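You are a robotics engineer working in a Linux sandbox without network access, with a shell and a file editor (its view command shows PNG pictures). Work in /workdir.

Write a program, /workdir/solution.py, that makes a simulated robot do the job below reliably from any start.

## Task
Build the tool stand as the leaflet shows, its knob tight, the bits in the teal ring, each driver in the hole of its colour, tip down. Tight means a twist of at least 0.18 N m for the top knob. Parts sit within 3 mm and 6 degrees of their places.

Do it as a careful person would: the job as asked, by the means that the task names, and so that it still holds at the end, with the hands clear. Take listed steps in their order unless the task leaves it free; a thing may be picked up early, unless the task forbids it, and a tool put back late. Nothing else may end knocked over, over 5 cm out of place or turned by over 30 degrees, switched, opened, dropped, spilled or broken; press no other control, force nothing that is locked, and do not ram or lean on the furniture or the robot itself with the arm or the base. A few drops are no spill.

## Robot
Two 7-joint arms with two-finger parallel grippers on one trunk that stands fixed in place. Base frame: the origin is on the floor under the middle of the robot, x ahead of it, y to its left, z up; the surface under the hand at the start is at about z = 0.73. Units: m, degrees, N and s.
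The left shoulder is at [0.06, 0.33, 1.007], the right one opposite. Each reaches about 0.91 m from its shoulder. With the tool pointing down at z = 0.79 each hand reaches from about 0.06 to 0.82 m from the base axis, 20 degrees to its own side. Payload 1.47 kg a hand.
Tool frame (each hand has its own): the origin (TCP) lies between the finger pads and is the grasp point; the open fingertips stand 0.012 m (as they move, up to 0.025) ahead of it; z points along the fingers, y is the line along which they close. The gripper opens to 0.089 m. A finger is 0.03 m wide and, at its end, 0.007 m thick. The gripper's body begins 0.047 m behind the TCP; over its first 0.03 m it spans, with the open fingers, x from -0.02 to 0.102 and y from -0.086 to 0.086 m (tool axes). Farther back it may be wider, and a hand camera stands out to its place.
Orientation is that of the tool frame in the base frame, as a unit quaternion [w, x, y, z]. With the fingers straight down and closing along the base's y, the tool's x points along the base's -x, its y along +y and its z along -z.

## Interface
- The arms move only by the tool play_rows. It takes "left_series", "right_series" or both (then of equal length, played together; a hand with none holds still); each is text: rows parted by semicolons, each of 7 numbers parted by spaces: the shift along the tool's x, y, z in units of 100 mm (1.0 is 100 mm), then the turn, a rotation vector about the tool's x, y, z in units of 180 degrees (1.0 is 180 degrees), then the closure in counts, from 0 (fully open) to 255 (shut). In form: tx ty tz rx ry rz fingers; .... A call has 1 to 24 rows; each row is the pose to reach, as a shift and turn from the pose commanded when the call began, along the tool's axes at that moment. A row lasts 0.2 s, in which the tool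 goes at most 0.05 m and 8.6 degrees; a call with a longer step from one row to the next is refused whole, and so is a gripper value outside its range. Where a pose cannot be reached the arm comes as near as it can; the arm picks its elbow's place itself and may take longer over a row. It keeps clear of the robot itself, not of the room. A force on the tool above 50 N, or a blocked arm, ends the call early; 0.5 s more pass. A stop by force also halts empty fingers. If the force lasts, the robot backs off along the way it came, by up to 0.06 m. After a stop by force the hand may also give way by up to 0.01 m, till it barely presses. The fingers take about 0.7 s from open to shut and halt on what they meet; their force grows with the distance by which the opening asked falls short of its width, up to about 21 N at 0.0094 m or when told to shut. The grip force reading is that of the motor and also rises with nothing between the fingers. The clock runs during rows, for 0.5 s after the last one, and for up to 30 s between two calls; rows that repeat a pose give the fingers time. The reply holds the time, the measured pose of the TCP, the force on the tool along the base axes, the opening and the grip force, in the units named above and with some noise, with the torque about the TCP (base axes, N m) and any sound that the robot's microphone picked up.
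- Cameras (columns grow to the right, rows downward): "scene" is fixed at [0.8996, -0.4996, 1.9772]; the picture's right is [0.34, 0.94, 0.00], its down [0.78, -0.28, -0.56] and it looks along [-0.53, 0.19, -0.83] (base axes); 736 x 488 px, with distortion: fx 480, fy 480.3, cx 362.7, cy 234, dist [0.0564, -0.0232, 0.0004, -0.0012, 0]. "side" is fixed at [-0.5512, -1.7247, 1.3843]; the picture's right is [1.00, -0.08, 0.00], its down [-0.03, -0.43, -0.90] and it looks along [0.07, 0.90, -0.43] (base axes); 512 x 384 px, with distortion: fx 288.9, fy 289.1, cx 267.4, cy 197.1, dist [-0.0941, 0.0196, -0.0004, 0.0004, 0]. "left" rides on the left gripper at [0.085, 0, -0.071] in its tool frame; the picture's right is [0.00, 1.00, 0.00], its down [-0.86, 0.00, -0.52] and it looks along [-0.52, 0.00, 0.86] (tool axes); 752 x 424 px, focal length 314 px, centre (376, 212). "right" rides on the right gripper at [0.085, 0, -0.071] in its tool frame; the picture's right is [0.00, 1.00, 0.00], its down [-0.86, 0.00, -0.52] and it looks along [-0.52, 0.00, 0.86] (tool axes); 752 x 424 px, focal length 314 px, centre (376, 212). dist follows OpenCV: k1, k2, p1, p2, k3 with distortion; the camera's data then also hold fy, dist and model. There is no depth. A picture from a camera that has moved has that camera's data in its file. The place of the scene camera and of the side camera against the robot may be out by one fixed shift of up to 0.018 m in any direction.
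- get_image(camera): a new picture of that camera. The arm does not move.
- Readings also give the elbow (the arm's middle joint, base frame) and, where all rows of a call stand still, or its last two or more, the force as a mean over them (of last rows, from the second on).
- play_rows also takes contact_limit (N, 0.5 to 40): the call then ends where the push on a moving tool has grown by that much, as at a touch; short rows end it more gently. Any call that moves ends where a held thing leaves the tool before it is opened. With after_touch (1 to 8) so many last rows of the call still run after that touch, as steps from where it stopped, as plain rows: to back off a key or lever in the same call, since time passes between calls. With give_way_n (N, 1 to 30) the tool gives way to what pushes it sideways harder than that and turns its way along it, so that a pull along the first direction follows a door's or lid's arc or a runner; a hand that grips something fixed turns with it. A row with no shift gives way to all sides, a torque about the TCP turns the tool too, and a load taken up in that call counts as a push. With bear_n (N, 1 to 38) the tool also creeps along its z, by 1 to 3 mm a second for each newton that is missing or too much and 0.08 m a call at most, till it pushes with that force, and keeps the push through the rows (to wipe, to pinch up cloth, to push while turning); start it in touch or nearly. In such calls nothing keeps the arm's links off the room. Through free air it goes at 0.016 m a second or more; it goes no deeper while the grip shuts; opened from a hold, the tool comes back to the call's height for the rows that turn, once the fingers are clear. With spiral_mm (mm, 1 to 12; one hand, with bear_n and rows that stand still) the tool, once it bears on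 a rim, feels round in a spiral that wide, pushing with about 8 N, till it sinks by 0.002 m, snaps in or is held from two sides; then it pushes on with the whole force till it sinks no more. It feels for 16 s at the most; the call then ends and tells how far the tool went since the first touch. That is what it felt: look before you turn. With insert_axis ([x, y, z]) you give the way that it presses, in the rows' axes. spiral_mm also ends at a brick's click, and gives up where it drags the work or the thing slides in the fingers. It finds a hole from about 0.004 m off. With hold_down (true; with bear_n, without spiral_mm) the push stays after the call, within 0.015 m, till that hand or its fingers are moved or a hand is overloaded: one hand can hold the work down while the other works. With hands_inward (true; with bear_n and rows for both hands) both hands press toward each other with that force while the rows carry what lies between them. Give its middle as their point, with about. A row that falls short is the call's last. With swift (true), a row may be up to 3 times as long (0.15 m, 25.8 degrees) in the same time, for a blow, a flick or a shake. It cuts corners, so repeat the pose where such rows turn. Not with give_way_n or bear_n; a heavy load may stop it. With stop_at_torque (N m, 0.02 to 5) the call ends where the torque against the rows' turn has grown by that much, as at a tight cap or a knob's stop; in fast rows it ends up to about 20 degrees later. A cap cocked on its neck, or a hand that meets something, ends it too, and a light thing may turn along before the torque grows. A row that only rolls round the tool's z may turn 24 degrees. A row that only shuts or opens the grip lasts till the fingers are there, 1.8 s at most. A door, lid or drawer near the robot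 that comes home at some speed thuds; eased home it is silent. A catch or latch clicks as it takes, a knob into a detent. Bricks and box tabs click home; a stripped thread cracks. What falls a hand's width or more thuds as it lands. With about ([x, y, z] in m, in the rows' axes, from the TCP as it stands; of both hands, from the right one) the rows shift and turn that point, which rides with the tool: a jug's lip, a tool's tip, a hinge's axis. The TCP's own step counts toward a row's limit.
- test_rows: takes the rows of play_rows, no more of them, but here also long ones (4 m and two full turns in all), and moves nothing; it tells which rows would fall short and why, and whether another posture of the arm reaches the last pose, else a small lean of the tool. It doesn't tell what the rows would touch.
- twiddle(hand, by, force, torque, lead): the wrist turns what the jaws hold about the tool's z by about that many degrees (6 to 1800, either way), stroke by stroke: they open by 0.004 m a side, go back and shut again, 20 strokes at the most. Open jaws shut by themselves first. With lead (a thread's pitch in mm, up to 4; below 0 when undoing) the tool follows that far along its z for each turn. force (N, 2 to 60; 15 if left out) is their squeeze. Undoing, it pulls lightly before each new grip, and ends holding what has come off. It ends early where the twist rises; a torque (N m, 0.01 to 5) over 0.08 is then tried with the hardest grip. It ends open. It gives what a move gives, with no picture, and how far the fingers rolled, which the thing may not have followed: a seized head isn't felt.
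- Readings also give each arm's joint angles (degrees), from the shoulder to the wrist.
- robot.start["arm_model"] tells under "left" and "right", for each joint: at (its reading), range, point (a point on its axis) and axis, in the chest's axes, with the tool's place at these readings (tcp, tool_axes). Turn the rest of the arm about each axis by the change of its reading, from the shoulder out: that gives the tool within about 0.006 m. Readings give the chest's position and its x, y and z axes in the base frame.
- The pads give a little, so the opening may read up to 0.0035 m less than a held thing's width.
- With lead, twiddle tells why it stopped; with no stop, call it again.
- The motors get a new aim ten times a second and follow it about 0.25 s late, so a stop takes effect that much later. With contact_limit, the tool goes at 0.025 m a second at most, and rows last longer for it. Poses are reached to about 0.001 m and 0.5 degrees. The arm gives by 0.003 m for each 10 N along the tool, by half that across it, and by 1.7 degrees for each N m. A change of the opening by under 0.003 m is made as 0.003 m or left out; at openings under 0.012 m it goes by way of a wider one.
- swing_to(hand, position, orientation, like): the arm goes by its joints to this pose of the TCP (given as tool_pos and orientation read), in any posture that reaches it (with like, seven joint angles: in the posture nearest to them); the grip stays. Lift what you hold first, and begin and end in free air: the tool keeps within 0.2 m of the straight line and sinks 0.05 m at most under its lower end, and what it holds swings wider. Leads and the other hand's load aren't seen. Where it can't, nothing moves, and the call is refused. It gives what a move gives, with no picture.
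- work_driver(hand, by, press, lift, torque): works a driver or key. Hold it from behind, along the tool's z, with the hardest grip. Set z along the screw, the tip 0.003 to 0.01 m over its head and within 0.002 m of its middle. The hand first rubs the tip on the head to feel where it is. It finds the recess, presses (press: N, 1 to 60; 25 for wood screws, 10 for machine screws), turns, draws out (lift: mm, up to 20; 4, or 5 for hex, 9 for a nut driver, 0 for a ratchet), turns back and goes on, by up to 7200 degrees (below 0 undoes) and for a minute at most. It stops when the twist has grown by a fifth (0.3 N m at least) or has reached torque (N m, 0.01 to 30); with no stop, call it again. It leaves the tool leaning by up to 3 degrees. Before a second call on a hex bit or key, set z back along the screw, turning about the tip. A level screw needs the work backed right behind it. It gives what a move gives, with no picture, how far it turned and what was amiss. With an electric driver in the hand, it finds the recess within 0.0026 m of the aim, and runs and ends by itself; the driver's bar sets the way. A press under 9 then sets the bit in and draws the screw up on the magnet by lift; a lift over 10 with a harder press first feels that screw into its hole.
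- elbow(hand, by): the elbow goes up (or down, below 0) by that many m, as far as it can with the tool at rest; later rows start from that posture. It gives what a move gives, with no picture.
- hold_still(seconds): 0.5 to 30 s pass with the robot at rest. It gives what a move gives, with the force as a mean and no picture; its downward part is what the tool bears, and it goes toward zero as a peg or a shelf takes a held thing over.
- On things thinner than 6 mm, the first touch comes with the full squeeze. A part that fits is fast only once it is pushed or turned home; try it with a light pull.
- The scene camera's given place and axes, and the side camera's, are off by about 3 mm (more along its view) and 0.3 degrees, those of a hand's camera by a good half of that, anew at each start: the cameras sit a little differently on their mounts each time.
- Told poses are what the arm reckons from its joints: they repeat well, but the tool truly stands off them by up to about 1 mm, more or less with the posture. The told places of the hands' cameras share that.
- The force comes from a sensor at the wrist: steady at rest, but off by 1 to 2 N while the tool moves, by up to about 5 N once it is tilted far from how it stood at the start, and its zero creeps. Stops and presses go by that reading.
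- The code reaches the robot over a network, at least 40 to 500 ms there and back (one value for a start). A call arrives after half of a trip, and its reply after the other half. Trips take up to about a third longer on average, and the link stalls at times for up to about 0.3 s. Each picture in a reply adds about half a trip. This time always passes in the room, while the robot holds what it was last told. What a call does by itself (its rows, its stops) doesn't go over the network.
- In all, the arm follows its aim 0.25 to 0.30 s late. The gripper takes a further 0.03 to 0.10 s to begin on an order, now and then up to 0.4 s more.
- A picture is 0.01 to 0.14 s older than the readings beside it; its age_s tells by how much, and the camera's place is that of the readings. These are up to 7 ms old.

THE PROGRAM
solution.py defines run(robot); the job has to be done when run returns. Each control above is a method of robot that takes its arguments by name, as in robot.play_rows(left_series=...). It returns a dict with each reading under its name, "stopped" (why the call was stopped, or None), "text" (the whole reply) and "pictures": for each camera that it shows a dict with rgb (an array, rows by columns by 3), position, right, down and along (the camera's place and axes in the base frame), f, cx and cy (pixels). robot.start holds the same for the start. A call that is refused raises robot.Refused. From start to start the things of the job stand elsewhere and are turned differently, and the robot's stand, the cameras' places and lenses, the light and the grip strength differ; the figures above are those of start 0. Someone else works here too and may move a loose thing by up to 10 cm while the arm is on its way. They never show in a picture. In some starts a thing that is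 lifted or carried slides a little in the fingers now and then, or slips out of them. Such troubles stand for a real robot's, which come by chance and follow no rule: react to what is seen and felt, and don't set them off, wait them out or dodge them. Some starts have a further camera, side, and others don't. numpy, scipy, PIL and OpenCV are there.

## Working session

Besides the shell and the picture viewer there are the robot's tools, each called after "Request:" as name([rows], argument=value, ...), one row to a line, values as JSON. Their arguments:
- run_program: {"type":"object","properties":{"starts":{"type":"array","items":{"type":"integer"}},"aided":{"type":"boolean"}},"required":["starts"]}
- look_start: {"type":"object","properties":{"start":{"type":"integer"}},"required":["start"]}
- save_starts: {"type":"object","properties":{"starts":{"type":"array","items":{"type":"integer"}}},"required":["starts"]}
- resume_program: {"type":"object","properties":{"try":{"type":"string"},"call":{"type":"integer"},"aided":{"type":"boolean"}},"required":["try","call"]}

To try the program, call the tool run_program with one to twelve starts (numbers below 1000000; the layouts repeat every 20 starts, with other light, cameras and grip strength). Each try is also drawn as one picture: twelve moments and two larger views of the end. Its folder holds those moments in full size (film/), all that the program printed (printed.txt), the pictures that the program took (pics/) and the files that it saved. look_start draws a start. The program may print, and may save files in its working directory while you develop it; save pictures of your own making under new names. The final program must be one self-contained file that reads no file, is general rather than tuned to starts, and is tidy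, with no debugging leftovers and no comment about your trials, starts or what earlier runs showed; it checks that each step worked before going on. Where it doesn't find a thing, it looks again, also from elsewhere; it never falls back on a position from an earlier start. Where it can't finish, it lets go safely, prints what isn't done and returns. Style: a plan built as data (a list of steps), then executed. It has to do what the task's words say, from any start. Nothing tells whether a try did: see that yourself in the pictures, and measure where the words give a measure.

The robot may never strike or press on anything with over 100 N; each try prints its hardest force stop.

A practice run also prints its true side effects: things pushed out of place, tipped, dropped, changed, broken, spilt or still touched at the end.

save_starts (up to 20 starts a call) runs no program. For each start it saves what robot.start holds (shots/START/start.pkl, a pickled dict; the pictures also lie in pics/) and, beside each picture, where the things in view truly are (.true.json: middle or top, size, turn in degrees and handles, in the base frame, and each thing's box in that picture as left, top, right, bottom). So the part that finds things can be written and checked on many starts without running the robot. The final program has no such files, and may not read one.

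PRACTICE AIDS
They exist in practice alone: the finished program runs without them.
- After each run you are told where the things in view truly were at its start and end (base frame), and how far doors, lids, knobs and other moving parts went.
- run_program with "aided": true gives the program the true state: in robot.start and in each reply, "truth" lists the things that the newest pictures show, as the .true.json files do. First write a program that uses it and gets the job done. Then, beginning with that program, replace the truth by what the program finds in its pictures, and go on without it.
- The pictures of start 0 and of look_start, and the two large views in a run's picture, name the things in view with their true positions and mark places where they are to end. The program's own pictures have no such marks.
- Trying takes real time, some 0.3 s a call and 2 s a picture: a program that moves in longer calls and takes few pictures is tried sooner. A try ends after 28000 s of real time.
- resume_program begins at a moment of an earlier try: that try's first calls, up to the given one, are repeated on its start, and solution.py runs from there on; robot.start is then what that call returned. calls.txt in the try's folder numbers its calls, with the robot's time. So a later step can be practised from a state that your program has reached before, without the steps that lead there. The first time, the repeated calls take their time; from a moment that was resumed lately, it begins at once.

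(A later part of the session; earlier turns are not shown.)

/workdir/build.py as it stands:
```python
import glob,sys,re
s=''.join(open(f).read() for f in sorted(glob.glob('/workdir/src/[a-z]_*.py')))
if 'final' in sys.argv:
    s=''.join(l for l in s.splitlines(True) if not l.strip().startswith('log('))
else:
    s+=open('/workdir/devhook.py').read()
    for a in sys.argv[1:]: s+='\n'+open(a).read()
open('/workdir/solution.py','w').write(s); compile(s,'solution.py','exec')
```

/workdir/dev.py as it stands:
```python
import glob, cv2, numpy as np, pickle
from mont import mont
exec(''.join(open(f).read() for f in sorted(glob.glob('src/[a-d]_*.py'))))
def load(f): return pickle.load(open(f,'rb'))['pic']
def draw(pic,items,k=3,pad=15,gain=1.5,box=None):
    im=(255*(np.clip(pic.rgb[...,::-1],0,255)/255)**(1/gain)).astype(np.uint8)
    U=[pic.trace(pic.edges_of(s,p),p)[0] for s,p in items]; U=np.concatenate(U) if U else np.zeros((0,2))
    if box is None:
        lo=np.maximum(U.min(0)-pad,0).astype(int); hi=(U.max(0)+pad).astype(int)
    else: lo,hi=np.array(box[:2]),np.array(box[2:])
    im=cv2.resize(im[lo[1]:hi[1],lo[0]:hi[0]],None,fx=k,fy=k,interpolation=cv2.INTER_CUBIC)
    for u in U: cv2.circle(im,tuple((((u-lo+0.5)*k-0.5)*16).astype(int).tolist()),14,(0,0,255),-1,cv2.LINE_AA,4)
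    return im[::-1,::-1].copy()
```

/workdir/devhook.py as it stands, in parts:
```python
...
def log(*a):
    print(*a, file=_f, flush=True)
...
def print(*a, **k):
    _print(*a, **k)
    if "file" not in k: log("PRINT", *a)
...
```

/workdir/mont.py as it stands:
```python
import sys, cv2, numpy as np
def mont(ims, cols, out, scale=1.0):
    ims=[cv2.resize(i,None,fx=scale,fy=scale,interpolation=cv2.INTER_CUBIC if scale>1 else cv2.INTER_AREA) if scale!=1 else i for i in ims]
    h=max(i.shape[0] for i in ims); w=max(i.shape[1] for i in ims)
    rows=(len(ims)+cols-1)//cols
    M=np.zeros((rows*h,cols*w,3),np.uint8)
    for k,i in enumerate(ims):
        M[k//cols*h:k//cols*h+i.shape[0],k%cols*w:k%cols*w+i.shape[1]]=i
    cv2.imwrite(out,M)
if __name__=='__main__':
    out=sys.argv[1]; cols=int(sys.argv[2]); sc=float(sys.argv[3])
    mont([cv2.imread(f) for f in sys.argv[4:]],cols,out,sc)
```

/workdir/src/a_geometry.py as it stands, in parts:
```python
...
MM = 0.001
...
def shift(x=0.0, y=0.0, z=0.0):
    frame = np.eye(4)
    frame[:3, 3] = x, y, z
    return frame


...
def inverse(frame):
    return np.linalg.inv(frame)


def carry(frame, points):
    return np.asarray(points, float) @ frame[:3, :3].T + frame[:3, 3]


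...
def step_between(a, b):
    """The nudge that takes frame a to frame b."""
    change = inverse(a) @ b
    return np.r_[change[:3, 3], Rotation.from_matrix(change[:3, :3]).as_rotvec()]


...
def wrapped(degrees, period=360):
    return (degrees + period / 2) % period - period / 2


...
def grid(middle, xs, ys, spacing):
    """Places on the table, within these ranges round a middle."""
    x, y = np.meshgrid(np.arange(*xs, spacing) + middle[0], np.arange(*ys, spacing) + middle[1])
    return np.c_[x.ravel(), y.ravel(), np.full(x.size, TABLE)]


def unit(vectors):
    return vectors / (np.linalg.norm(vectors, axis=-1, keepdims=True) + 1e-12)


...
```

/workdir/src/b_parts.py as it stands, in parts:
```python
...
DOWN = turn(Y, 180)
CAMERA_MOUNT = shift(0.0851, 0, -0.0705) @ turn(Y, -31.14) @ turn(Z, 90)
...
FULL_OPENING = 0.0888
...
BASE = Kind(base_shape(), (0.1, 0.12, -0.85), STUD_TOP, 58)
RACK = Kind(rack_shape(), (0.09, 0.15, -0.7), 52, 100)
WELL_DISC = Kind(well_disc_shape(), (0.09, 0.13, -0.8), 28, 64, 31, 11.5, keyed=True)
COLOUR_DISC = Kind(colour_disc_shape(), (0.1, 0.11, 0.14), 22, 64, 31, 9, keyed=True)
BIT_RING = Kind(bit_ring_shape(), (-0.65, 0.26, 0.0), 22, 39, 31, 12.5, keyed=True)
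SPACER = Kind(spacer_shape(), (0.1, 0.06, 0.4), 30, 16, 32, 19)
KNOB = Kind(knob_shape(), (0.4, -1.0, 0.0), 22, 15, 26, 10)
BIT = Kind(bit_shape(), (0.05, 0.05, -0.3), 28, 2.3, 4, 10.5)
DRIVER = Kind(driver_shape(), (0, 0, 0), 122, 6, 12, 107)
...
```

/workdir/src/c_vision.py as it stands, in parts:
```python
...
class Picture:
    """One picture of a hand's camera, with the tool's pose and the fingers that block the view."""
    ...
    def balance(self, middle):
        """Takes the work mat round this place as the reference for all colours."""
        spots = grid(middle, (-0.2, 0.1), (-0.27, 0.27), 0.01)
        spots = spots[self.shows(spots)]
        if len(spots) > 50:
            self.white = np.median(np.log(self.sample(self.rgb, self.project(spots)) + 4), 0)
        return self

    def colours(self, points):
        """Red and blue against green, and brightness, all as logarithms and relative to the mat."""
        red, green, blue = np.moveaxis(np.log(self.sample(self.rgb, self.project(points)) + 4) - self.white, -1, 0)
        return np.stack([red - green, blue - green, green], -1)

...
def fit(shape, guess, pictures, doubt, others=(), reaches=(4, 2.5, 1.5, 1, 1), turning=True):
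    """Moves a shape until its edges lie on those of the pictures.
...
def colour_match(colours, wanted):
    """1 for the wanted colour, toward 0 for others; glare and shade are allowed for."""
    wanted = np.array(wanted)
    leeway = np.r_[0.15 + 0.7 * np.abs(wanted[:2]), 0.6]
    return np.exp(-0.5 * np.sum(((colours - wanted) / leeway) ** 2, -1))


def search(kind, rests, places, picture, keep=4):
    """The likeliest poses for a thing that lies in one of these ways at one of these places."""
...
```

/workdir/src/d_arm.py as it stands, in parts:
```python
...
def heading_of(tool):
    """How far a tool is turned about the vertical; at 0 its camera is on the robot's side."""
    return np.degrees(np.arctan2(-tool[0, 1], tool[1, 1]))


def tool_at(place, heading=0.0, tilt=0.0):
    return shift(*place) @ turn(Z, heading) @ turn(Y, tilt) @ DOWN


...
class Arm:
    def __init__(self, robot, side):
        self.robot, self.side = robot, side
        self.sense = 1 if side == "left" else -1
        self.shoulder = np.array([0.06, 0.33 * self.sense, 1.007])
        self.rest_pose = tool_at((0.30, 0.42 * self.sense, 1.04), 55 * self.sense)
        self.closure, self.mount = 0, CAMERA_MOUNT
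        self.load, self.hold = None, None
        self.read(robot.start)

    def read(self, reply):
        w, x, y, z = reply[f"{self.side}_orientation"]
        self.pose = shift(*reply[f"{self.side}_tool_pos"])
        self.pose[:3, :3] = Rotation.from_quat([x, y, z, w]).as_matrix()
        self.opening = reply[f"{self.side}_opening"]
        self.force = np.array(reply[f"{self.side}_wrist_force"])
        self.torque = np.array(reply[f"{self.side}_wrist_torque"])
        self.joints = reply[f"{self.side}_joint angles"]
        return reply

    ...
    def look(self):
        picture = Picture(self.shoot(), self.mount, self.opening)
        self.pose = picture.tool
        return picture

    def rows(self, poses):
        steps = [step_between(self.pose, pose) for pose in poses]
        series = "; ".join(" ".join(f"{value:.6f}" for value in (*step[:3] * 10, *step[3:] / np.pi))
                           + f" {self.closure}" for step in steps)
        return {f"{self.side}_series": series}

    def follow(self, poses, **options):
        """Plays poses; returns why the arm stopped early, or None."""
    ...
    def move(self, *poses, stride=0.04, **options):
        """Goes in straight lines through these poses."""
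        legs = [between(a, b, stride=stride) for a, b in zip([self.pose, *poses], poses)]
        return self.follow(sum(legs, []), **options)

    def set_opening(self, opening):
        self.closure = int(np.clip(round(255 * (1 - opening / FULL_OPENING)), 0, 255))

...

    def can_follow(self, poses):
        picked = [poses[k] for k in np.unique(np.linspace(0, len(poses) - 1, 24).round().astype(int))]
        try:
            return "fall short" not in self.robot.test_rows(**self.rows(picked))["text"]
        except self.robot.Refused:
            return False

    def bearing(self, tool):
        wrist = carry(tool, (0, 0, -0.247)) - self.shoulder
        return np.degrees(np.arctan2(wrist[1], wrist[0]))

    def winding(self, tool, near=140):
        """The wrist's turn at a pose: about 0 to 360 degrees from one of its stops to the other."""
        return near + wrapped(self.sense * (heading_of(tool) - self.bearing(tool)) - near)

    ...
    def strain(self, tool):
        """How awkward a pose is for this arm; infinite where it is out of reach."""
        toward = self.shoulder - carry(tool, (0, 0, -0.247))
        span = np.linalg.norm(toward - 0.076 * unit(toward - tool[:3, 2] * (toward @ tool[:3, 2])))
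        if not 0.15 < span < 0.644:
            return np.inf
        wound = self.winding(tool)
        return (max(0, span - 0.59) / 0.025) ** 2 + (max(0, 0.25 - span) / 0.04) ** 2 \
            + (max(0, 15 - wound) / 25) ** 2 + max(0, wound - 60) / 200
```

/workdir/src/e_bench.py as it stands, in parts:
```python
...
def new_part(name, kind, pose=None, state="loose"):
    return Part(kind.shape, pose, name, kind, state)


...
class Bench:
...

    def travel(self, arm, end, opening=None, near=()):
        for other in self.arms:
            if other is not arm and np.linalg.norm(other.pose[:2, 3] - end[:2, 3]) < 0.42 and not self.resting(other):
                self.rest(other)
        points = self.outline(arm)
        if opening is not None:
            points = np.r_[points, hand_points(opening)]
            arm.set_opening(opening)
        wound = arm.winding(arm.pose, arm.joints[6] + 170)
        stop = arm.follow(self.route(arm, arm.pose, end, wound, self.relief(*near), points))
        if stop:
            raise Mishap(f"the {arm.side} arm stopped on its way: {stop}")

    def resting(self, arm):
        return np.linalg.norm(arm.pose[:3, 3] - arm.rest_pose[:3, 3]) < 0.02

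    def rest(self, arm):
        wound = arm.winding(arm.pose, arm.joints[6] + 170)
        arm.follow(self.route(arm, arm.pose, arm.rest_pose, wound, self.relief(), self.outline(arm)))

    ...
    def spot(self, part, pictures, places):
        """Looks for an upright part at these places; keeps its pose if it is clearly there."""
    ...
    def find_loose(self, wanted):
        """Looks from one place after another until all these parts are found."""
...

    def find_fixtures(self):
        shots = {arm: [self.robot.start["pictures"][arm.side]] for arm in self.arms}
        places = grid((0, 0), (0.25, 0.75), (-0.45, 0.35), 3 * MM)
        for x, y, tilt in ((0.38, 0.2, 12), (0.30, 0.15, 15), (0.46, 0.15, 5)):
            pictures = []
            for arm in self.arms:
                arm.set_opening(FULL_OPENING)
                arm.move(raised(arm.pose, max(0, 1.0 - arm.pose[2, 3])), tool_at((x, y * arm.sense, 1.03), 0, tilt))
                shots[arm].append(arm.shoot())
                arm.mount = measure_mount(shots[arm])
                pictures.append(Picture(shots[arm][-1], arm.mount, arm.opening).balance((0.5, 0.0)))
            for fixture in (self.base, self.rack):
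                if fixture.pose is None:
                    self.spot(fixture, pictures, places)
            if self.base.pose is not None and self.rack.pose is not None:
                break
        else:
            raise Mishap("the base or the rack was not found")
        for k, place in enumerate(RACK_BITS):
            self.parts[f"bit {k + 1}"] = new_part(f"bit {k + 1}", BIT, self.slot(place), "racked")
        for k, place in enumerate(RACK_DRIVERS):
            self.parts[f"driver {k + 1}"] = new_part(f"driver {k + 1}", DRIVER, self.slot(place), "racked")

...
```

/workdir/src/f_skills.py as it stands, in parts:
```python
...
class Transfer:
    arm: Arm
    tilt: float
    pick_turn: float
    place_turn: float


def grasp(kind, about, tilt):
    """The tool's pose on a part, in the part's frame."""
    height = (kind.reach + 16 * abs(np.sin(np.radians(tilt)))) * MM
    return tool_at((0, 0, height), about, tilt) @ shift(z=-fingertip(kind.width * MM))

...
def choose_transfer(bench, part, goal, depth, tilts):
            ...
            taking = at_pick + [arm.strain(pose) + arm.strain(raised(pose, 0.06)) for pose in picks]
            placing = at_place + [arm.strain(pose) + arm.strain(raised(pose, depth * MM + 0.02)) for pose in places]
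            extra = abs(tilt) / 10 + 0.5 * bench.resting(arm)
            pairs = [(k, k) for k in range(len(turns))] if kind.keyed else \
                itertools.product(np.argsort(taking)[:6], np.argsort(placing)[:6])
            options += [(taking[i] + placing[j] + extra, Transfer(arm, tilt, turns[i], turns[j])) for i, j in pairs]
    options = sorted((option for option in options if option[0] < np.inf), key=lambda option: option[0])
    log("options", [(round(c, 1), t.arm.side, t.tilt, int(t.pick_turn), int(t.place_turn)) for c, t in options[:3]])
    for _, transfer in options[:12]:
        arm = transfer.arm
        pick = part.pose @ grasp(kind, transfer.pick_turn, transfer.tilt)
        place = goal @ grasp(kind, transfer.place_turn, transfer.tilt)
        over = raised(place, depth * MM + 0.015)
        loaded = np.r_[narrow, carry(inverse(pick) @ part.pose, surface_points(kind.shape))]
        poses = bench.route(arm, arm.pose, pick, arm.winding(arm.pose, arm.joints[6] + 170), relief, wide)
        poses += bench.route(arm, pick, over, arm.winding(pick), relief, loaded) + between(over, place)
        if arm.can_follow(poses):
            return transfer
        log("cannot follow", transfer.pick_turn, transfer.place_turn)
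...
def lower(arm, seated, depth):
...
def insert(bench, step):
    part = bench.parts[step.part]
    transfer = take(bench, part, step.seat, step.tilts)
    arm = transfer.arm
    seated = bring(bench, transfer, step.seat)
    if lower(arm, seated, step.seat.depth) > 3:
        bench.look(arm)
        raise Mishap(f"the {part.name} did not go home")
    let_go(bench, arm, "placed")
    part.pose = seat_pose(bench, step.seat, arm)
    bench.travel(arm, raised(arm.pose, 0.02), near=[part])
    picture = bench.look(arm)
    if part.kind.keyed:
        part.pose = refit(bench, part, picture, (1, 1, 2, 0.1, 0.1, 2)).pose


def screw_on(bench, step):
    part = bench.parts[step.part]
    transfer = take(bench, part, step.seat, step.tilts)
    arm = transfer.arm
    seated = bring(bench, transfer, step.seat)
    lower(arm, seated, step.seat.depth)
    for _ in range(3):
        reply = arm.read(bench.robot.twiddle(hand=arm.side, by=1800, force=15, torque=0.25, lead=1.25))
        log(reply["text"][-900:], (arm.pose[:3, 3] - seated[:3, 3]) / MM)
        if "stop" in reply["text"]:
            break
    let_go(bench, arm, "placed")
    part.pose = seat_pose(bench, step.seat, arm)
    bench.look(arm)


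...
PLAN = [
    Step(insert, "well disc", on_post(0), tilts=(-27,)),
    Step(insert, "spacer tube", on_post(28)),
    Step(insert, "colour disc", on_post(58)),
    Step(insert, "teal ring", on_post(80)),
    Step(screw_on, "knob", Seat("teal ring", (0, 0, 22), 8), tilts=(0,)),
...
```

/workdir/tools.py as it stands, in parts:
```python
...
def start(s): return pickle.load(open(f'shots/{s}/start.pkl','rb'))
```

```bash
cd /workdir && python3 - <<'E'
import re
s=open('src/d_arm.py').read()
s=s.replace('''        steps = [step_between(self.pose, pose) for pose in poses]
''','''        steps, before = [], np.zeros(3)
        for pose in poses:
            step = step_between(self.pose, pose)
            twins = step[3:] + np.outer([0, -2 * np.pi, 2 * np.pi], unit(step[3:]))
            before = twins[np.linalg.norm(twins - before, axis=1).argmin()]
            steps.append(np.r_[step[:3], before])
''')
open('src/d_arm.py','w').write(s)
s=open('src/b_parts.py').read()
s=s.replace("28, 64, 31, 11.5","28, 64, 32, 11.5").replace("22, 64, 31, 9,","22, 64, 32, 9,").replace("22, 39, 31, 12.5","22, 39, 32, 12.5")
open('src/b_parts.py','w').write(s)
E
cat > x1.py <<'E'
def _run(robot):
    import pickle
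    bench = Bench(robot)
    L, R = bench.arms
    d = pickle.load(open('/workdir/runs/006_start0/p101.pkl', 'rb'))
    L.mount = d['mount']; R.mount = pickle.load(open('/workdir/runs/006_start0/p014.pkl', 'rb'))['mount']
    L.set_opening(0.041)
    for n, (pose, state) in d['world'].items():
        if n in ('base', 'rack'): getattr(bench, n).pose = pose
        elif n in bench.parts: bench.parts[n].pose, bench.parts[n].state = pose, state
        else: bench.parts[n] = new_part(n, BIT if 'bit' in n else DRIVER, pose, state)
    bench.rest(L)
    bench.travel(R, tool_at((0.55, -0.1, 0.95), 0, 0))
    cmd = np.zeros(3); p0 = R.pose[:3, 3].copy()
    for mv, n in [((0,0,0),1),((0,0,0),1),((0,0,-10),1),((0,0,0),1),((0.5,0,0),1),((0.5,0,0),1),((-0.5,0,0),1),((-0.5,0,0),1),((0,0.3,0),1),((0,0.3,0),1),((0,-0.3,0),1),((0,-0.3,0),1),
                  ((0,0,-10),5),((0,0,0),3),((0,0,20),5),((0,0,0),3),((30,0,0),1),((0,0,0),3),((-30,0,0),1),((0,0,-5),5),((0,30,0),1),((0,0,-5),5),((0,-30,0),1),((0,0,-5),5)]:
        mv = np.array(mv) * MM
        R.follow([shift(*(mv * (k + 1) / n)) @ R.pose for k in range(n)])
        cmd += mv
        a = R.pose.copy()
        b = R.look().tool if mv[2] or not mv.any() else a
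        log('EXP', mv / MM, 'reply', (a[:3, 3] - p0 - cmd) / MM, 'pic', (b[:3, 3] - p0 - cmd) / MM, step_between(DOWN, a)[3:] * 57.3)
    screw_on(bench, PLAN[4])
E
python3 build.py x1.py; sed -n 95,104p runs/006_start0/calls.txt | cut -c1-120
```

```text
95 149.7 s get_image
96 150.7 s play_rows
97 154.7 s play_rows
98 156.3 s play_rows
99 157.3 s play_rows
100 158.5 s play_rows
101 158.5 s get_image
102 158.8 s test_rows
103 158.9 s test_rows
104 159.0 s test_rows
```

Request:
resume_program(try="006_start0", call=100, aided=true)

```text
start 0: the program ran to its end; ended at 198 s after 42 calls; force stops 0; side effects: none; picture: runs/007_start0/film.png
truly, at the start (base frame, m): well disc middle [0.466, 0.246, 0.744], turned -86.0 degrees; spacer tube middle [0.497, -0.026, 0.745], turned 8.0 degrees; colour disc middle [0.635, 0.202, 0.741], turned -88.0 degrees; bit ring middle [0.423, -0.256, 0.741], turned -2.0 degrees; precision driver middle [0.664, -0.177, 0.795], turned -90.0 degrees; precision driver middle [0.626, -0.213, 0.795], turned -90.0 degrees; precision driver middle [0.664, -0.249, 0.795], turned -90.0 degrees; precision driver middle [0.626, -0.141, 0.795], turned -90.0 degrees; precision driver middle [0.626, -0.249, 0.795], turned -90.0 degrees; precision driver middle [0.664, -0.213, 0.795], turned -90.0 degrees; precision driver middle [0.626, -0.177, 0.795], turned -90.0 degrees; precision driver middle [0.664, -0.141, 0.795], turned -90.0 degrees; spare bit middle [0.548, -0.132, 0.748], turned -90.0 degrees; spare bit middle [0.548, -0.157, 0.748], turned -90.0 degrees; spare bit middle [0.548, -0.182, 0.748], turned -90.0 degrees; spare bit middle [0.548, -0.207, 0.748], turned -90.0 degrees
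truly, at the end (base frame, m): well disc middle [0.59, 0.011, 0.762], turned -90.0 degrees; spacer tube middle [0.591, 0.01, 0.791], turned 78.0 degrees; colour disc middle [0.59, 0.01, 0.817], turned -90.0 degrees; bit ring middle [0.59, 0.01, 0.839], turned -90.0 degrees; precision driver middle [0.664, -0.177, 0.795], turned -90.0 degrees; precision driver middle [0.626, -0.213, 0.795], turned -90.0 degrees; precision driver middle [0.664, -0.249, 0.795], turned -90.0 degrees; precision driver middle [0.626, -0.141, 0.795], turned -90.0 degrees; precision driver middle [0.626, -0.249, 0.795], turned -90.0 degrees; precision driver middle [0.664, -0.213, 0.795], turned -90.0 degrees; precision driver middle [0.626, -0.177, 0.795], turned -90.0 degrees; precision driver middle [0.664, -0.141, 0.795], turned -90.0 degrees; spare bit middle [0.548, -0.132, 0.748], turned -90.0 degrees; spare bit middle [0.548, -0.157, 0.748], turned -90.0 degrees; spare bit middle [0.548, -0.182, 0.748], turned -90.0 degrees; spare bit middle [0.548, -0.207, 0.748], turned -90.0 degrees
Traceback (most recent call last):
  File "solution.py", line 1170, in run
    _run(_Rec(robot))
    ~~~~^^^^^^^^^^^^^
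  File "solution.py", line 1197, in _run
    screw_on(bench, PLAN[4])
    ~~~~~~~~^^^^^^^^^^^^^^^^
  File "solution.py", line 1077, in screw_on
    transfer = take(bench, part, step.seat, step.tilts)
  File "solution.py", line 1055, in take
    pick(bench, part, transfer)
    ~~~~^^^^^^^^^^^^^^^^^^^^^^^
  File "solution.py", line 982, in pick
    raise Mishap(f"the {part.name} is not where it was")
<run_path>.Mishap: the knob is not where it was
```

```bash
cd /workdir && grep -E "EXP|refit|options|cannot" runs/007_start0/log.txt | cut -c1-170; tail -22 runs/007_start0/log.txt | head -6 | cut -c1-200; ls runs/007_start0
```

```text
EXP [0. 0. 0.] reply [-0.1 -0.1  0. ] pic [-0.62 -0.54  0.02] [ 0.11 -0.11  0.23]
EXP [0. 0. 0.] reply [-0.1 -0.1  0. ] pic [-0.62 -0.54  0.02] [ 0.11 -0.11  0.23]
EXP [  0.   0. -10.] reply [ 0.3  0.4 -0.5] pic [-0.36 -0.11 -0.53] [ 0.11 -0.11  0.11]
EXP [0. 0. 0.] reply [ 0.3  0.3 -0.2] pic [-0.32 -0.25 -0.18] [ 0.11 -0.11  0.23]
EXP [0.5 0.  0. ] reply [-0.2  0.3 -0.2] pic [-0.2  0.3 -0.2] [ 0.11 -0.11  0.23]
EXP [0.5 0.  0. ] reply [ 0.1 -0.2 -0.2] pic [ 0.1 -0.2 -0.2] [ 0.11 -0.11  0.23]
EXP [-0.5  0.   0. ] reply [ 0.6 -0.2 -0.2] pic [ 0.6 -0.2 -0.2] [ 0.11 -0.11  0.23]
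EXP [-0.5  0.   0. ] reply [ 0.3  0.2 -0.4] pic [ 0.3  0.2 -0.4] [ 0.11 -0.11  0.23]
EXP [0.  0.3 0. ] reply [ 0.3 -0.  -0.4] pic [ 0.3 -0.  -0.4] [ 0.11 -0.11  0.23]
EXP [0.  0.3 0. ] reply [ 0.3 -0.4 -0.4] pic [ 0.3 -0.4 -0.4] [ 0.11 -0.11  0.23]
EXP [ 0.  -0.3  0. ] reply [ 0.3 -0.  -0.4] pic [ 0.3 -0.  -0.4] [ 0.11 -0.11  0.23]
EXP [ 0.  -0.3  0. ] reply [ 0.3  0.3 -0.4] pic [ 0.3  0.3 -0.4] [ 0.11 -0.11  0.23]
EXP [  0.   0. -10.] reply [0.3 0.2 0.1] pic [-0.32 -0.44  0.12] [ 0.11 -0.11  0.23]
EXP [0. 0. 0.] reply [0.4 0.2 0.3] pic [-0.2  -0.55  0.24] [ 0.11 -0.11  0.23]
EXP [ 0.  0. 20.] reply [ 0.2 -0.1 -0.2] pic [ 0.22 -0.72  0.07] [ 0.11 -0.11  0.23]
EXP [0. 0. 0.] reply [ 0.4 -0.1 -0.4] pic [ 0.18 -0.73 -0.29] [ 0.11 -0.11  0.23]
EXP [30.  0.  0.] reply [-0.3  0.4 -0.5] pic [-0.3  0.4 -0.5] [0.   0.   0.11]
EXP [0. 0. 0.] reply [-0.4 -0.1 -0.7] pic [-1.01 -0.75 -0.67] [ 0.11 -0.11  0.23]
EXP [-30.   0.   0.] reply [-0.1 -0.6 -0.8] pic [-0.1 -0.6 -0.8] [ 0.11 -0.23  0.23]
EXP [ 0.  0. -5.] reply [ 0.1  0.  -0.9] pic [-0.22 -0.49 -0.68] [ 0.11 -0.11  0.23]
EXP [ 0. 30.  0.] reply [ 0.9 -0.9 -1.4] pic [ 0.9 -0.9 -1.4] [0.23 0.   0.34]
EXP [ 0.  0. -5.] reply [-0.3 -0.6 -0.4] pic [-0.93 -1.13 -0.1 ] [ 0.11 -0.11  0.23]
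EXP [  0. -30.   0.] reply [ 0.4 -1.3 -0.3] pic [ 0.4 -1.3 -0.3] [ 0.11 -0.23  0.23]
EXP [ 0.  0. -5.] reply [ 0.5 -0.5 -0.1] pic [ 0.07 -0.93  0.1 ] [ 0.11 -0.11  0.23]
options [(np.float64(0.0), 'right', 0, 0, 0), (np.float64(0.0), 'right', 0, 0, 10), (np.float64(0.0), 'right', 0, 0, 340)]
refit knob [ 0.08  0.53  0.01 -0.    0.    0.  ] 0.13 99
    ~~~~^^^^^^^^^^^^^^^^^^^^^^^
  File "solution.py", line 982, in pick
    raise Mishap(f"the {part.name} is not where it was")
<run_path>.Mishap: the knob is not where it was

PRINT Traceback (most recent call last):
calls.txt
film
film.png
log.txt
p005.pkl
p007.pkl
p009.pkl
p011.pkl
p021.pkl
p023.pkl
p025.pkl
p027.pkl
p030.pkl
p033.pkl
p036.pkl
p039.pkl
p042.pkl
pics
printed.txt
solution.py
```

```bash
cd /workdir && cat > t1.py <<'E'
from dev import *
np.set_printoptions(suppress=True, precision=2, linewidth=200)
for s in range(0,20,3):
    d=pickle.load(open(f'shots/{s}/start.pkl','rb'))
    for side in ('left','right'):
        w,x,y,z=d[side+'_orientation']; T=shift(*d[side+'_tool_pos']); T[:3,:3]=Rotation.from_quat([x,y,z,w]).as_matrix()
        p=d['pictures'][side]; C=shift(*p['position']); C[:3,:3]=np.c_[p['right'],p['down'],p['along']]
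        st=step_between(T,C@inverse(CAMERA_MOUNT))
        print(s,side,st[:3]*1e3,np.degrees(st[3:]),(inverse(T)@C)[:3,3]*1e3,p['f'],p['position'],p['along'])
d=pickle.load(open('runs/007_start0/p042.pkl','rb'))
pic=Picture(dict(d['pic'],rgb=cv2.imdecode(d['pic']['rgb'],1)),d['mount'],d['opening'])
print(d['world']['knob'][0][:3,3])
cv2.imwrite('v/a.png',draw(pic,[(KNOB.shape,d['world']['knob'][0])],k=1,box=(0,0,752,424)))
E
python3 t1.py
```

```text
0 left [-0.4   0.67  0.17] [-0.05 -0.09 -0.  ] [ 84.8   0.6 -70.2] 313.8 [0.29 0.12 1.14] [ 0.52  0.   -0.86]
0 right [ 0.36 -0.53 -0.06] [-0.01 -0.04 -0.03] [ 85.5  -0.6 -70.5] 313.8 [ 0.33 -0.26  1.12] [ 0.52  0.   -0.86]
3 left [ 0.07 -0.04 -0.03] [-0.02 -0.02 -0.09] [ 85.2  -0.2 -70.5] 313.8 [0.37 0.07 1.05] [ 0.52  0.   -0.86]
3 right [-0.53  0.57 -0.15] [ 0.03 -0.1  -0.07] [ 84.7   0.5 -70.5] 313.8 [ 0.32 -0.22  1.11] [ 0.52  0.   -0.85]
6 left [0.45 0.3  0.26] [-0.04  0.04 -0.04] [ 85.5   0.2 -70.3] 313.8 [0.4  0.1  1.08] [ 0.52  0.   -0.86]
6 right [-0.48  0.44 -0.18] [-0.05  0.01 -0.05] [ 84.6   0.3 -70.7] 313.8 [ 0.29 -0.27  1.15] [ 0.52  0.   -0.86]
9 left [-0.44 -0.26  0.05] [ 0.04 -0.03  0.01] [ 84.7  -0.2 -70.4] 313.8 [0.31 0.03 1.13] [ 0.52 -0.   -0.86]
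9 right [ 0.66 -0.36 -0.05] [-0.07 -0.03  0.01] [ 85.8   -0.44 -70.5 ] 313.8 [ 0.38 -0.38  1.13] [ 0.52 -0.   -0.86]
12 left [0.2  0.51 0.29] [ 0.09 -0.01 -0.07] [ 85.3   0.5 -70.2] 313.8 [0.37 0.1  1.06] [ 0.52 -0.   -0.86]
12 right [-0.7  -0.68 -0.05] [ 0.04 -0.06  0.03] [ 84.49  -0.58 -70.46] 313.8 [ 0.46 -0.25  1.05] [ 0.51 -0.   -0.86]
15 left [ 0.16 -0.54  0.28] [-0.03  0.05  0.05] [ 85.2  -0.5 -70.3] 313.8 [0.38 0.21 1.07] [ 0.52  0.   -0.86]
15 right [0.71 0.43 0.03] [-0.1  -0.03  0.15] [ 85.84   0.53 -70.43] 313.8 [ 0.35 -0.15  1.09] [ 0.52 -0.   -0.86]
18 left [0.39 0.48 0.36] [-0.14  0.02  0.08] [ 85.46   0.43 -70.17] 313.8 [0.44 0.08 1.1 ] [ 0.52  0.   -0.86]
18 right [-0.52 -0.38  0.08] [-0.04 -0.02  0.05] [ 84.6   -0.37 -70.4 ] 313.8 [ 0.41 -0.42  1.05] [ 0.52 -0.   -0.86]
[ 0.43 -0.1   0.73]
```

View /workdir/v/a.png

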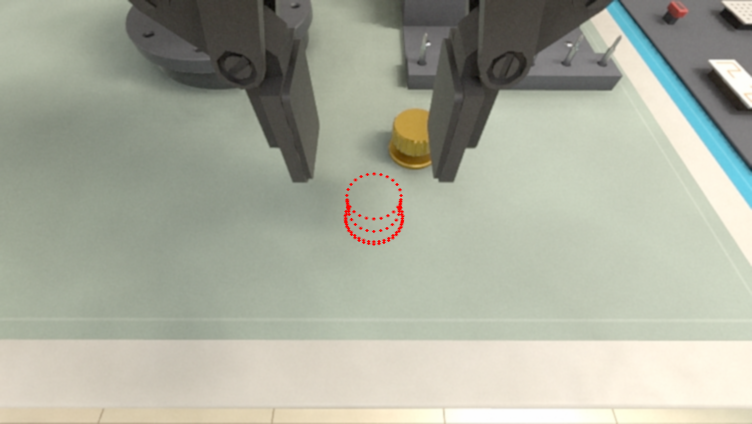

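```bash
cd /workdir && cat > t1.py <<'E'
from dev import *
import re
np.set_printoptions(suppress=True, precision=2, linewidth=200)
last={}
for l in open('runs/006_start0/log.txt'):
    m=re.match(r'\s+#(\d+) t\d+ \w+ (\w) (\[.*?\])',l)
    if m: last[m[2]]=np.array(eval(m[3]))
    m=re.match(r'\s+#(\d+) pic (\w)',l)
    if m:
        p=pickle.load(open(f'runs/006_start0/p{int(m[1]):03d}.pkl','rb'))['pic']
        C=shift(*p['position']); C[:3,:3]=np.c_[p['right'],p['down'],p['along']]
        T=C@inverse(CAMERA_MOUNT); d=(T[:3,3]-last[m[2]])*1e3
        print(m[1],m[2],round(heading_of(T)),'base',d,'tool',d@T[:3,:3],list(p['along']))
E
python3 t1.py
```

```text
2 l 0 base [ 0.96  0.67 -0.18] tool [-0.98  0.67 -0.02] [np.float64(0.3276), np.float64(0.002), np.float64(-0.9449)]
4 r 0 base [-0.61 -0.16 -0.25] tool [ 0.54 -0.16  0.37] [np.float64(0.328), np.float64(-0.0022), np.float64(-0.9447)]
6 l 0 base [ 0.52 -0.12 -0.36] tool [-0.59 -0.12  0.21] [np.float64(0.2819), np.float64(-0.002), np.float64(-0.9594)]
8 r 0 base [-0.05 -0.87  0.24] tool [ 0.11 -0.87 -0.23] [np.float64(0.279), np.float64(0.0045), np.float64(-0.9603)]
11 l 0 base [ 0.75  0.32 -0.05] tool [-0.74  0.31 -0.15] [np.float64(0.2759), np.float64(-0.0002), np.float64(-0.9611)]
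14 r 0 base [-0.44 -0.43  0.14] tool [ 0.46 -0.43 -0.02] [np.float64(0.2759), np.float64(-0.0025), np.float64(-0.9612)]
23 l -31 base [0.67 0.12 0.17] tool [-0.53  0.46 -0.1 ] [np.float64(0.5391), np.float64(-0.3227), np.float64(-0.778)]
25 l 29 base [ 0.35  0.32 -0.2 ] tool [-0.43  0.11  0.26] [np.float64(0.5502), np.float64(0.3036), np.float64(-0.7778)]
27 l 24 base [ 0.21  0.41 -0.18] tool [-0.23  0.29  0.32] [np.float64(0.7782), np.float64(0.3463), np.float64(-0.5239)]
32 l 24 base [ 0.57 -0.22 -0.11] tool [-0.34 -0.43  0.29] [np.float64(0.773), np.float64(0.3479), np.float64(-0.5304)]
34 l 20 base [ 0.44  0.39 -0.23] tool [-0.38  0.21  0.45] [np.float64(0.7973), np.float64(0.2892), np.float64(-0.5298)]
41 l 20 base [ 0.21  0.16 -0.33] tool [-0.08  0.08  0.4 ] [np.float64(0.7944), np.float64(0.293), np.float64(-0.5321)]
44 l 10 base [ 0.71  0.21 -0.15] tool [-0.74  0.08  0.15] [np.float64(0.5074), np.float64(0.0971), np.float64(-0.8562)]
49 l 10 base [ 0.57  0.31 -0.18] tool [-0.62  0.21  0.18] [np.float64(0.5122), np.float64(0.0917), np.float64(-0.8539)]
51 l 80 base [ 0.77  0.18 -0.18] tool [-0.32 -0.73  0.18] [np.float64(0.0907), np.float64(0.501), np.float64(-0.8606)]
58 l 80 base [ 0.14  0.68 -1.08] tool [-0.71 -0.    1.07] [np.float64(0.0991), np.float64(0.4975), np.float64(-0.8618)]
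61 l 92 base [ 0.7   0.1  -0.18] tool [-0.08 -0.71  0.18] [np.float64(-0.0161), np.float64(0.5161), np.float64(-0.8564)]
66 l 92 base [ 0.49 -0.06 -0.13] tool [ 0.08 -0.49  0.13] [np.float64(-0.0155), np.float64(0.5166), np.float64(-0.8561)]
68 l 90 base [ 0.57  0.4  -0.07] tool [-0.41 -0.57  0.07] [np.float64(0.0058), np.float64(0.5184), np.float64(-0.8551)]
75 l 90 base [0.55 0.34 0.07] tool [-0.34 -0.55 -0.06] [np.float64(0.0032), np.float64(0.5188), np.float64(-0.8549)]
87 l -32 base [0.37 0.2  0.17] tool [-0.24  0.37 -0.11] [np.float64(0.6109), np.float64(-0.3836), np.float64(-0.6926)]
92 l -32 base [ 0.46  0.11 -0.21] tool [-0.27  0.34  0.29] [np.float64(0.6146), np.float64(-0.3803), np.float64(-0.691)]
95 l -120 base [0.42 0.24 0.06] tool [ 0.39  0.24 -0.15] [np.float64(-0.3485), np.float64(-0.6252), np.float64(-0.6984)]
101 l -120 base [ 0.58  0.14 -0.13] tool [0.43 0.43 0.02] [np.float64(-0.3542), np.float64(-0.6268), np.float64(-0.694)]
```

```bash
cd /workdir && sed -i 's/\[a-d\]_/[a-z]_/' dev.py && cat >> dev.py <<'E'
np.set_printoptions(suppress=True, precision=2, linewidth=200)
SC=np.array([1e3]*3+[57.3]*3)
def log(*a): print(*a)
def rp(run,n):
    d=pickle.load(open(glob.glob(f'runs/{run:03d}_*/p{n:03d}.pkl')[0],'rb'))
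    pic=Picture(dict(d['pic'],rgb=cv2.imdecode(d['pic']['rgb'],1)),d['mount'],d['opening'])
    b=d['world']['base'][0]
    pic.balance((0.5,0) if b is None else b[:3,3])
    return pic,d
def full(pic,items=(),k=1,gain=1.3): return draw(pic,items,k=k,gain=gain,box=(0,0,752,424))
E
cat > t1.py <<'E'
from dev import *
ims=[]
for n in (2,4,6,8,11,14):
    pic,d=rp(6,n); ims.append(full(pic))
    places = grid((0, 0), (0.25, 0.75), (-0.45, 0.35), 3 * MM)
    if n<10:
      for kind in (BASE,RACK):
        for pose in search(kind,[np.eye(4)],places,pic):
            pose = fit(kind.shape, pose, [pic], (4, 4, 0.3, 0.1, 0.1, 3), reaches=(3, 1.5), turning=False).pose
            found = fit(kind.shape, pose, [pic], (4, 4, 0.5, 0.1, 0.1, 4), (), reaches=(3, 2, 1, 1))
            col=np.median(pic.colours(carry(found.pose, kind.shape.spots)), 0)
            print(n,kind.height,found.pose[:3,3]*1e3,round(found.support,2),found.points,col,round(colour_match(col,kind.colour),2))
cv2.imwrite('v/a.png',np.vstack([np.hstack(ims[i:i+2]) for i in (0,2,4)]))
E
python3 t1.py
```

```text
2 127.5 [ 588.21 -180.97  730.02] 0.3 318 [ 0.07  0.16 -0.58] 0.88
2 127.5 [453.12 243.33 730.05] 0.38 331 [ 0.07  0.14 -0.91] 0.98
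2 127.5 [ 586.44 -179.82  729.92] 0.32 324 [ 0.07  0.17 -0.57] 0.87
2 127.5 [458.83 237.43 729.96] 0.36 301 [ 0.08  0.14 -0.92] 0.98
2 52 [ 548.41 -193.9   729.84] 0.93 388 [ 0.08  0.16 -0.53] 0.96
2 52 [ 541.58 -193.94  729.84] 0.54 395 [ 0.08  0.16 -0.53] 0.96
2 52 [ 548.3  -169.03  730.04] 0.58 372 [ 0.08  0.16 -0.54] 0.96
2 52 [ 548.51 -243.1   729.98] 0.58 344 [ 0.08  0.15 -0.48] 0.94
4 127.5 [ 668.52 -226.57  729.91] 0.32 271 [ 0.09  0.15 -0.79] 0.98
4 127.5 [ 712.37 -165.81  729.94] 0.44 247 [ 0.11  0.07 -0.71] 0.95
4 127.5 [ 732.22 -164.71  729.94] 0.42 236 [ 0.12  0.06 -0.69] 0.94
4 127.5 [ 649.22 -136.89  730.  ] 0.34 301 [ 0.07  0.12 -0.7 ] 0.96
4 52 [ 546.59 -192.71  730.43] 0.95 411 [ 0.09  0.16 -0.63] 0.99
4 52 [ 539.98 -192.65  730.14] 0.51 411 [ 0.09  0.16 -0.62] 0.99
4 52 [ 381.98 -375.02  730.  ] 0.41 461 [ 0.09  0.16 -0.46] 0.92
4 52 [ 546.8  -243.05  730.27] 0.54 415 [ 0.09  0.16 -0.57] 0.98
6 127.5 [592.    10.06 729.97] 0.96 241 [ 0.08  0.12 -0.8 ] 0.99
6 127.5 [451.01 240.12 730.1 ] 0.34 332 [ 0.07  0.14 -0.9 ] 0.98
6 127.5 [456.79 239.46 730.02] 0.34 333 [ 0.07  0.15 -0.96] 0.97
6 127.5 [592.08  10.04 729.9 ] 0.96 241 [ 0.08  0.12 -0.8 ] 0.99
6 52 [380.26 231.51 730.11] 0.2 434 [ 0.06  0.14 -0.81] 0.97
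6 52 [479.82 232.83 729.97] 0.3 472 [ 0.06  0.13 -0.95] 0.9
6 52 [471.13 231.91 730.26] 0.29 472 [ 0.08  0.13 -0.96] 0.9
6 52 [380.21 247.99 730.17] 0.26 409 [ 0.06  0.15 -0.85] 0.96
8 127.5 [589.99  11.35 729.95] 0.88 217 [ 0.05  0.13 -0.86] 0.98
8 127.5 [600.72  16.33 730.07] 0.55 205 [ 0.05  0.13 -0.9 ] 0.97
8 127.5 [453.73 231.16 730.1 ] 0.36 310 [ 0.04  0.14 -1.02] 0.92
8 127.5 [466.99 241.3  729.98] 0.34 303 [ 0.04  0.14 -1.01] 0.93
8 52 [ 548.37 -194.    729.76] 0.95 346 [ 0.04  0.16 -0.67] 0.97
8 52 [ 532.1  -193.82  729.88] 0.47 359 [ 0.04  0.16 -0.65] 0.97
8 52 [ 548.3  -169.32  729.83] 0.6 344 [ 0.04  0.16 -0.7 ] 0.98
8 52 [ 383.59 -375.31  729.99] 0.39 370 [ 0.03  0.16 -0.47] 0.89
```

View /workdir/v/a.png

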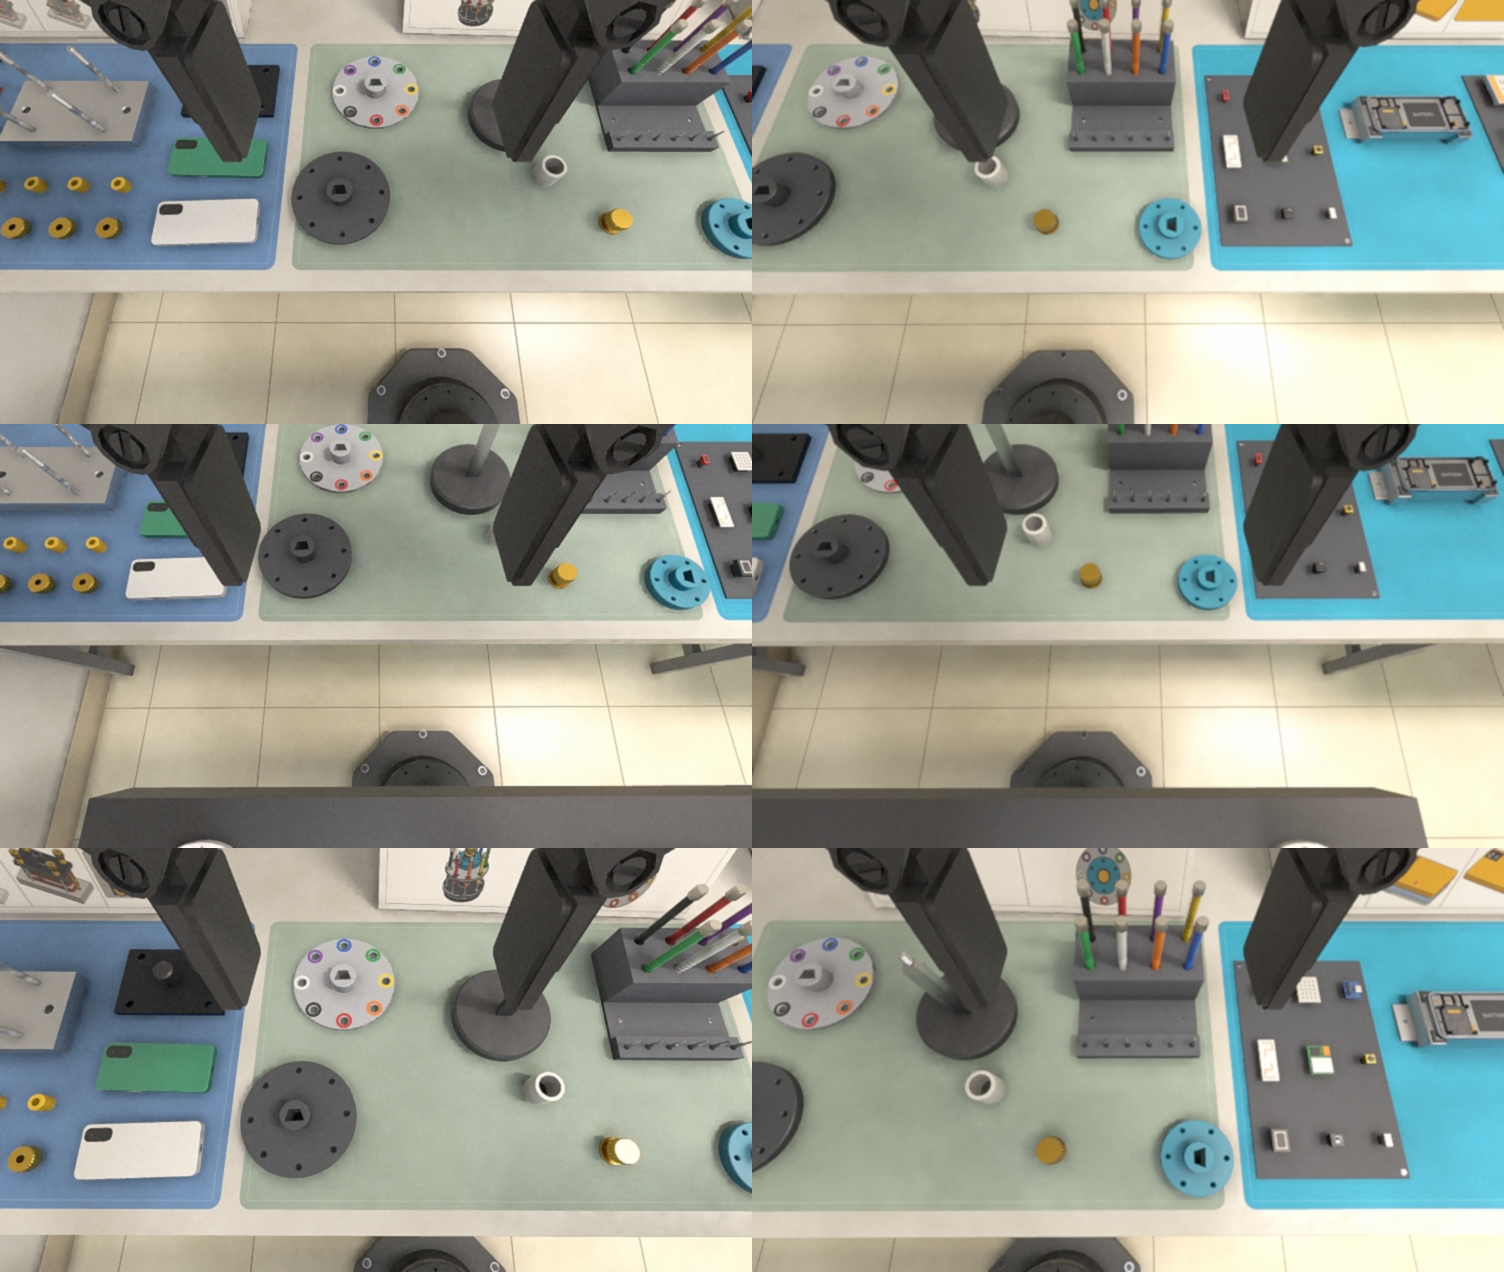

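```bash
cd /workdir && python3 - <<'E'
s=open('src/d_arm.py').read()
s=s.replace('''        self.load, self.hold = None, None
        self.read(robot.start)
''','''        self.load, self.hold = None, None
        self.bias = np.zeros(3)
        self.read(robot.start)
''')
s=s.replace('''        self.pose = shift(*reply[f"{self.side}_tool_pos"])
''','''        self.reported = np.array(reply[f"{self.side}_tool_pos"])
        self.pose = shift(*self.reported + self.bias)
''')
s=s.replace('''        self.pose = picture.tool
        return picture
''','''        self.pose = picture.tool
        self.bias += 0.3 * (self.pose[:3, 3] - self.reported - self.bias)
        return picture
''')
s=s.replace('''            + (max(0, 15 - wound) / 25) ** 2 + max(0, wound - 60) / 200''','''            + (max(0, 15 - wound) / 25) ** 2 + max(0, wound - 60) / 200 + (max(0, -self.sense * tool[1, 3]) / 0.14) ** 2''')
s=s.replace('''    def can_follow(self''','''    def swing(self, tool):
        """Goes to a pose high in the air and ends with the elbow up and the wrist at ease."""
        like = [-self.sense * self.bearing(tool), -20, 0, 130, 0, 70, self.winding(tool) - 175]
        orientation = np.roll(Rotation.from_matrix(tool[:3, :3]).as_quat(), 1)
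        try:
            self.read(self.robot.swing_to(hand=self.side, position=tool[:3, 3].tolist(),
                                          orientation=orientation.tolist(), like=[float(angle) for angle in like]))
        except self.robot.Refused:
            self.move(tool)

    def can_follow(self''')
open('src/d_arm.py','w').write(s)

s=open('src/e_bench.py').read()
s=s.replace('''    def travel(self, arm, end, opening=None, near=()):
        for other in self.arms:
            if other is not arm and np.linalg.norm(other.pose[:2, 3] - end[:2, 3]) < 0.42 and not self.resting(other):
                self.rest(other)
''','''    def make_way(self, arm):
        for other in self.arms:
            if other is not arm and not self.resting(other):
                self.rest(other)

    def travel(self, arm, end, opening=None, near=()):
        self.make_way(arm)
''')
s=s.replace('''    def find_fixtures(self):''','''    def find_again(self, arm, part):
        """Looks round the place where a loose part was, then all over the bench."""
        place, part.pose = part.pose[:3, 3], None
        view = tool_at((place[0] - 0.03, place[1], 0.94), arm.bearing(shift(*place) @ DOWN) + 25 * arm.sense, 8)
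        if arm.strain(view) < np.inf:
            self.travel(arm, view, FULL_OPENING)
            if self.spot(part, [self.look(arm)], grid(place, (-0.13, 0.13), (-0.13, 0.13), 2.5 * MM)):
                return
        self.find_loose([part])

    def find_fixtures(self):''')
open('src/e_bench.py','w').write(s)

s=open('src/f_skills.py').read()
s=s.replace('''    for _, transfer in options[:12]:
        arm = transfer.arm
''','''    tried = []
    for _, transfer in options:
        arm = transfer.arm
        if len(tried) > 15 or any(transfer.resembles(other) for other in tried):
            continue
        tried.append(transfer)
        bench.make_way(arm)
''')
s=s.replace('''    place_turn: float

''','''    place_turn: float

    def resembles(self, other):
        apart = wrapped(np.array([self.pick_turn - other.pick_turn, self.place_turn - other.place_turn]))
        return self.arm is other.arm and self.tilt == other.tilt and np.abs(apart).max() < 25

''')
open('src/f_skills.py','w').write(s)

s=open('devhook.py').read()
s=s.replace('''_B = []
''','''_B = []
def dump(bench):
    d = {"parts": {b.name: (b.pose, b.state) for b in [bench.base, bench.rack, *bench.parts.values()]},
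         "arms": [(a.mount, a.closure, a.bias, a.hold, a.load and a.load.name, bench.base_seen_by.get(a)) for a in bench.arms],
         "more": {b.name: {k: v for k, v in vars(b).items() if k not in ("shape", "kind")} for b in [bench.base, bench.rack, *bench.parts.values()]}}
    _pk.dump(d, open(f"s{bench.robot.n:03d}.pkl", "wb")); log(f"   state s{bench.robot.n:03d}")
def restore(robot, f):
    bench = Bench(robot); d = _pk.load(open("/workdir/runs/" + f, "rb"))
    for n, (pose, state) in d["parts"].items():
        if n in ("base", "rack"): p = getattr(bench, n)
        elif n in bench.parts: p = bench.parts[n]
        else: p = bench.parts[n] = new_part(n, BIT if "bit" in n else DRIVER)
        vars(p).update(d["more"][n])
    for a, (a.mount, a.closure, a.bias, a.hold, load, seen) in zip(bench.arms, d["arms"]):
        pass
    for a, t in zip(bench.arms, d["arms"]):
        a.mount, a.closure, a.bias, a.hold = t[:4]; a.load = t[4] and bench.parts[t[4]]
        if t[5] is not None: bench.base_seen_by[a] = t[5]
        a.read(robot.start)
    return bench
''').replace('''    for a, (a.mount, a.closure, a.bias, a.hold, load, seen) in zip(bench.arms, d["arms"]):
        pass
''','')
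open('devhook.py','w').write(s)
E
cat > x1.py <<'E'
def _run(robot):
    import pickle
    bench = Bench(robot)
    L, R = bench.arms
    d = pickle.load(open('/workdir/runs/006_start0/p101.pkl', 'rb'))
    L.mount = d['mount']; R.mount = pickle.load(open('/workdir/runs/006_start0/p014.pkl', 'rb'))['mount']
    L.set_opening(0.041); L.bias[:] = (.00055,.00025,-.00015); R.bias[:] = (-.0005,-.0005,0)
    for n, (pose, state) in d['world'].items():
        if n in ('base', 'rack'): getattr(bench, n).pose = pose
        elif n in bench.parts: bench.parts[n].pose, bench.parts[n].state = pose, state
        else: bench.parts[n] = new_part(n, BIT if 'bit' in n else DRIVER, pose, state)
    bench.rest(L)
    L.swing(L.rest_pose); R.swing(R.rest_pose)
    try:
        screw_on(bench, PLAN[4])
    except Mishap as e:
        log(e)
        bench.find_again(R, bench.parts['knob'])
        screw_on(bench, PLAN[4])
    R.follow([R.pose]); dump(bench)
E
python3 - <<'E'
s=open('/workdir/src/f_skills.py').read()
s=s.replace('''    lower(arm, seated, step.seat.depth)
    for _ in range(3):''','''    lower(arm, seated, step.seat.depth)
    bench.look(arm)
    for _ in range(3):''').replace('''        log(reply["text"][-900:], (arm.pose[:3, 3] - seated[:3, 3]) / MM)
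        if "stop" in reply["text"]:
            break''','''        log("TW", (arm.pose[:3, 3] - seated[:3, 3]) / MM, arm.torque)
        bench.look(arm)''')
open('/workdir/src/f_skills.py','w').write(s)
E
python3 build.py x1.py
```

```text
(no output)
```

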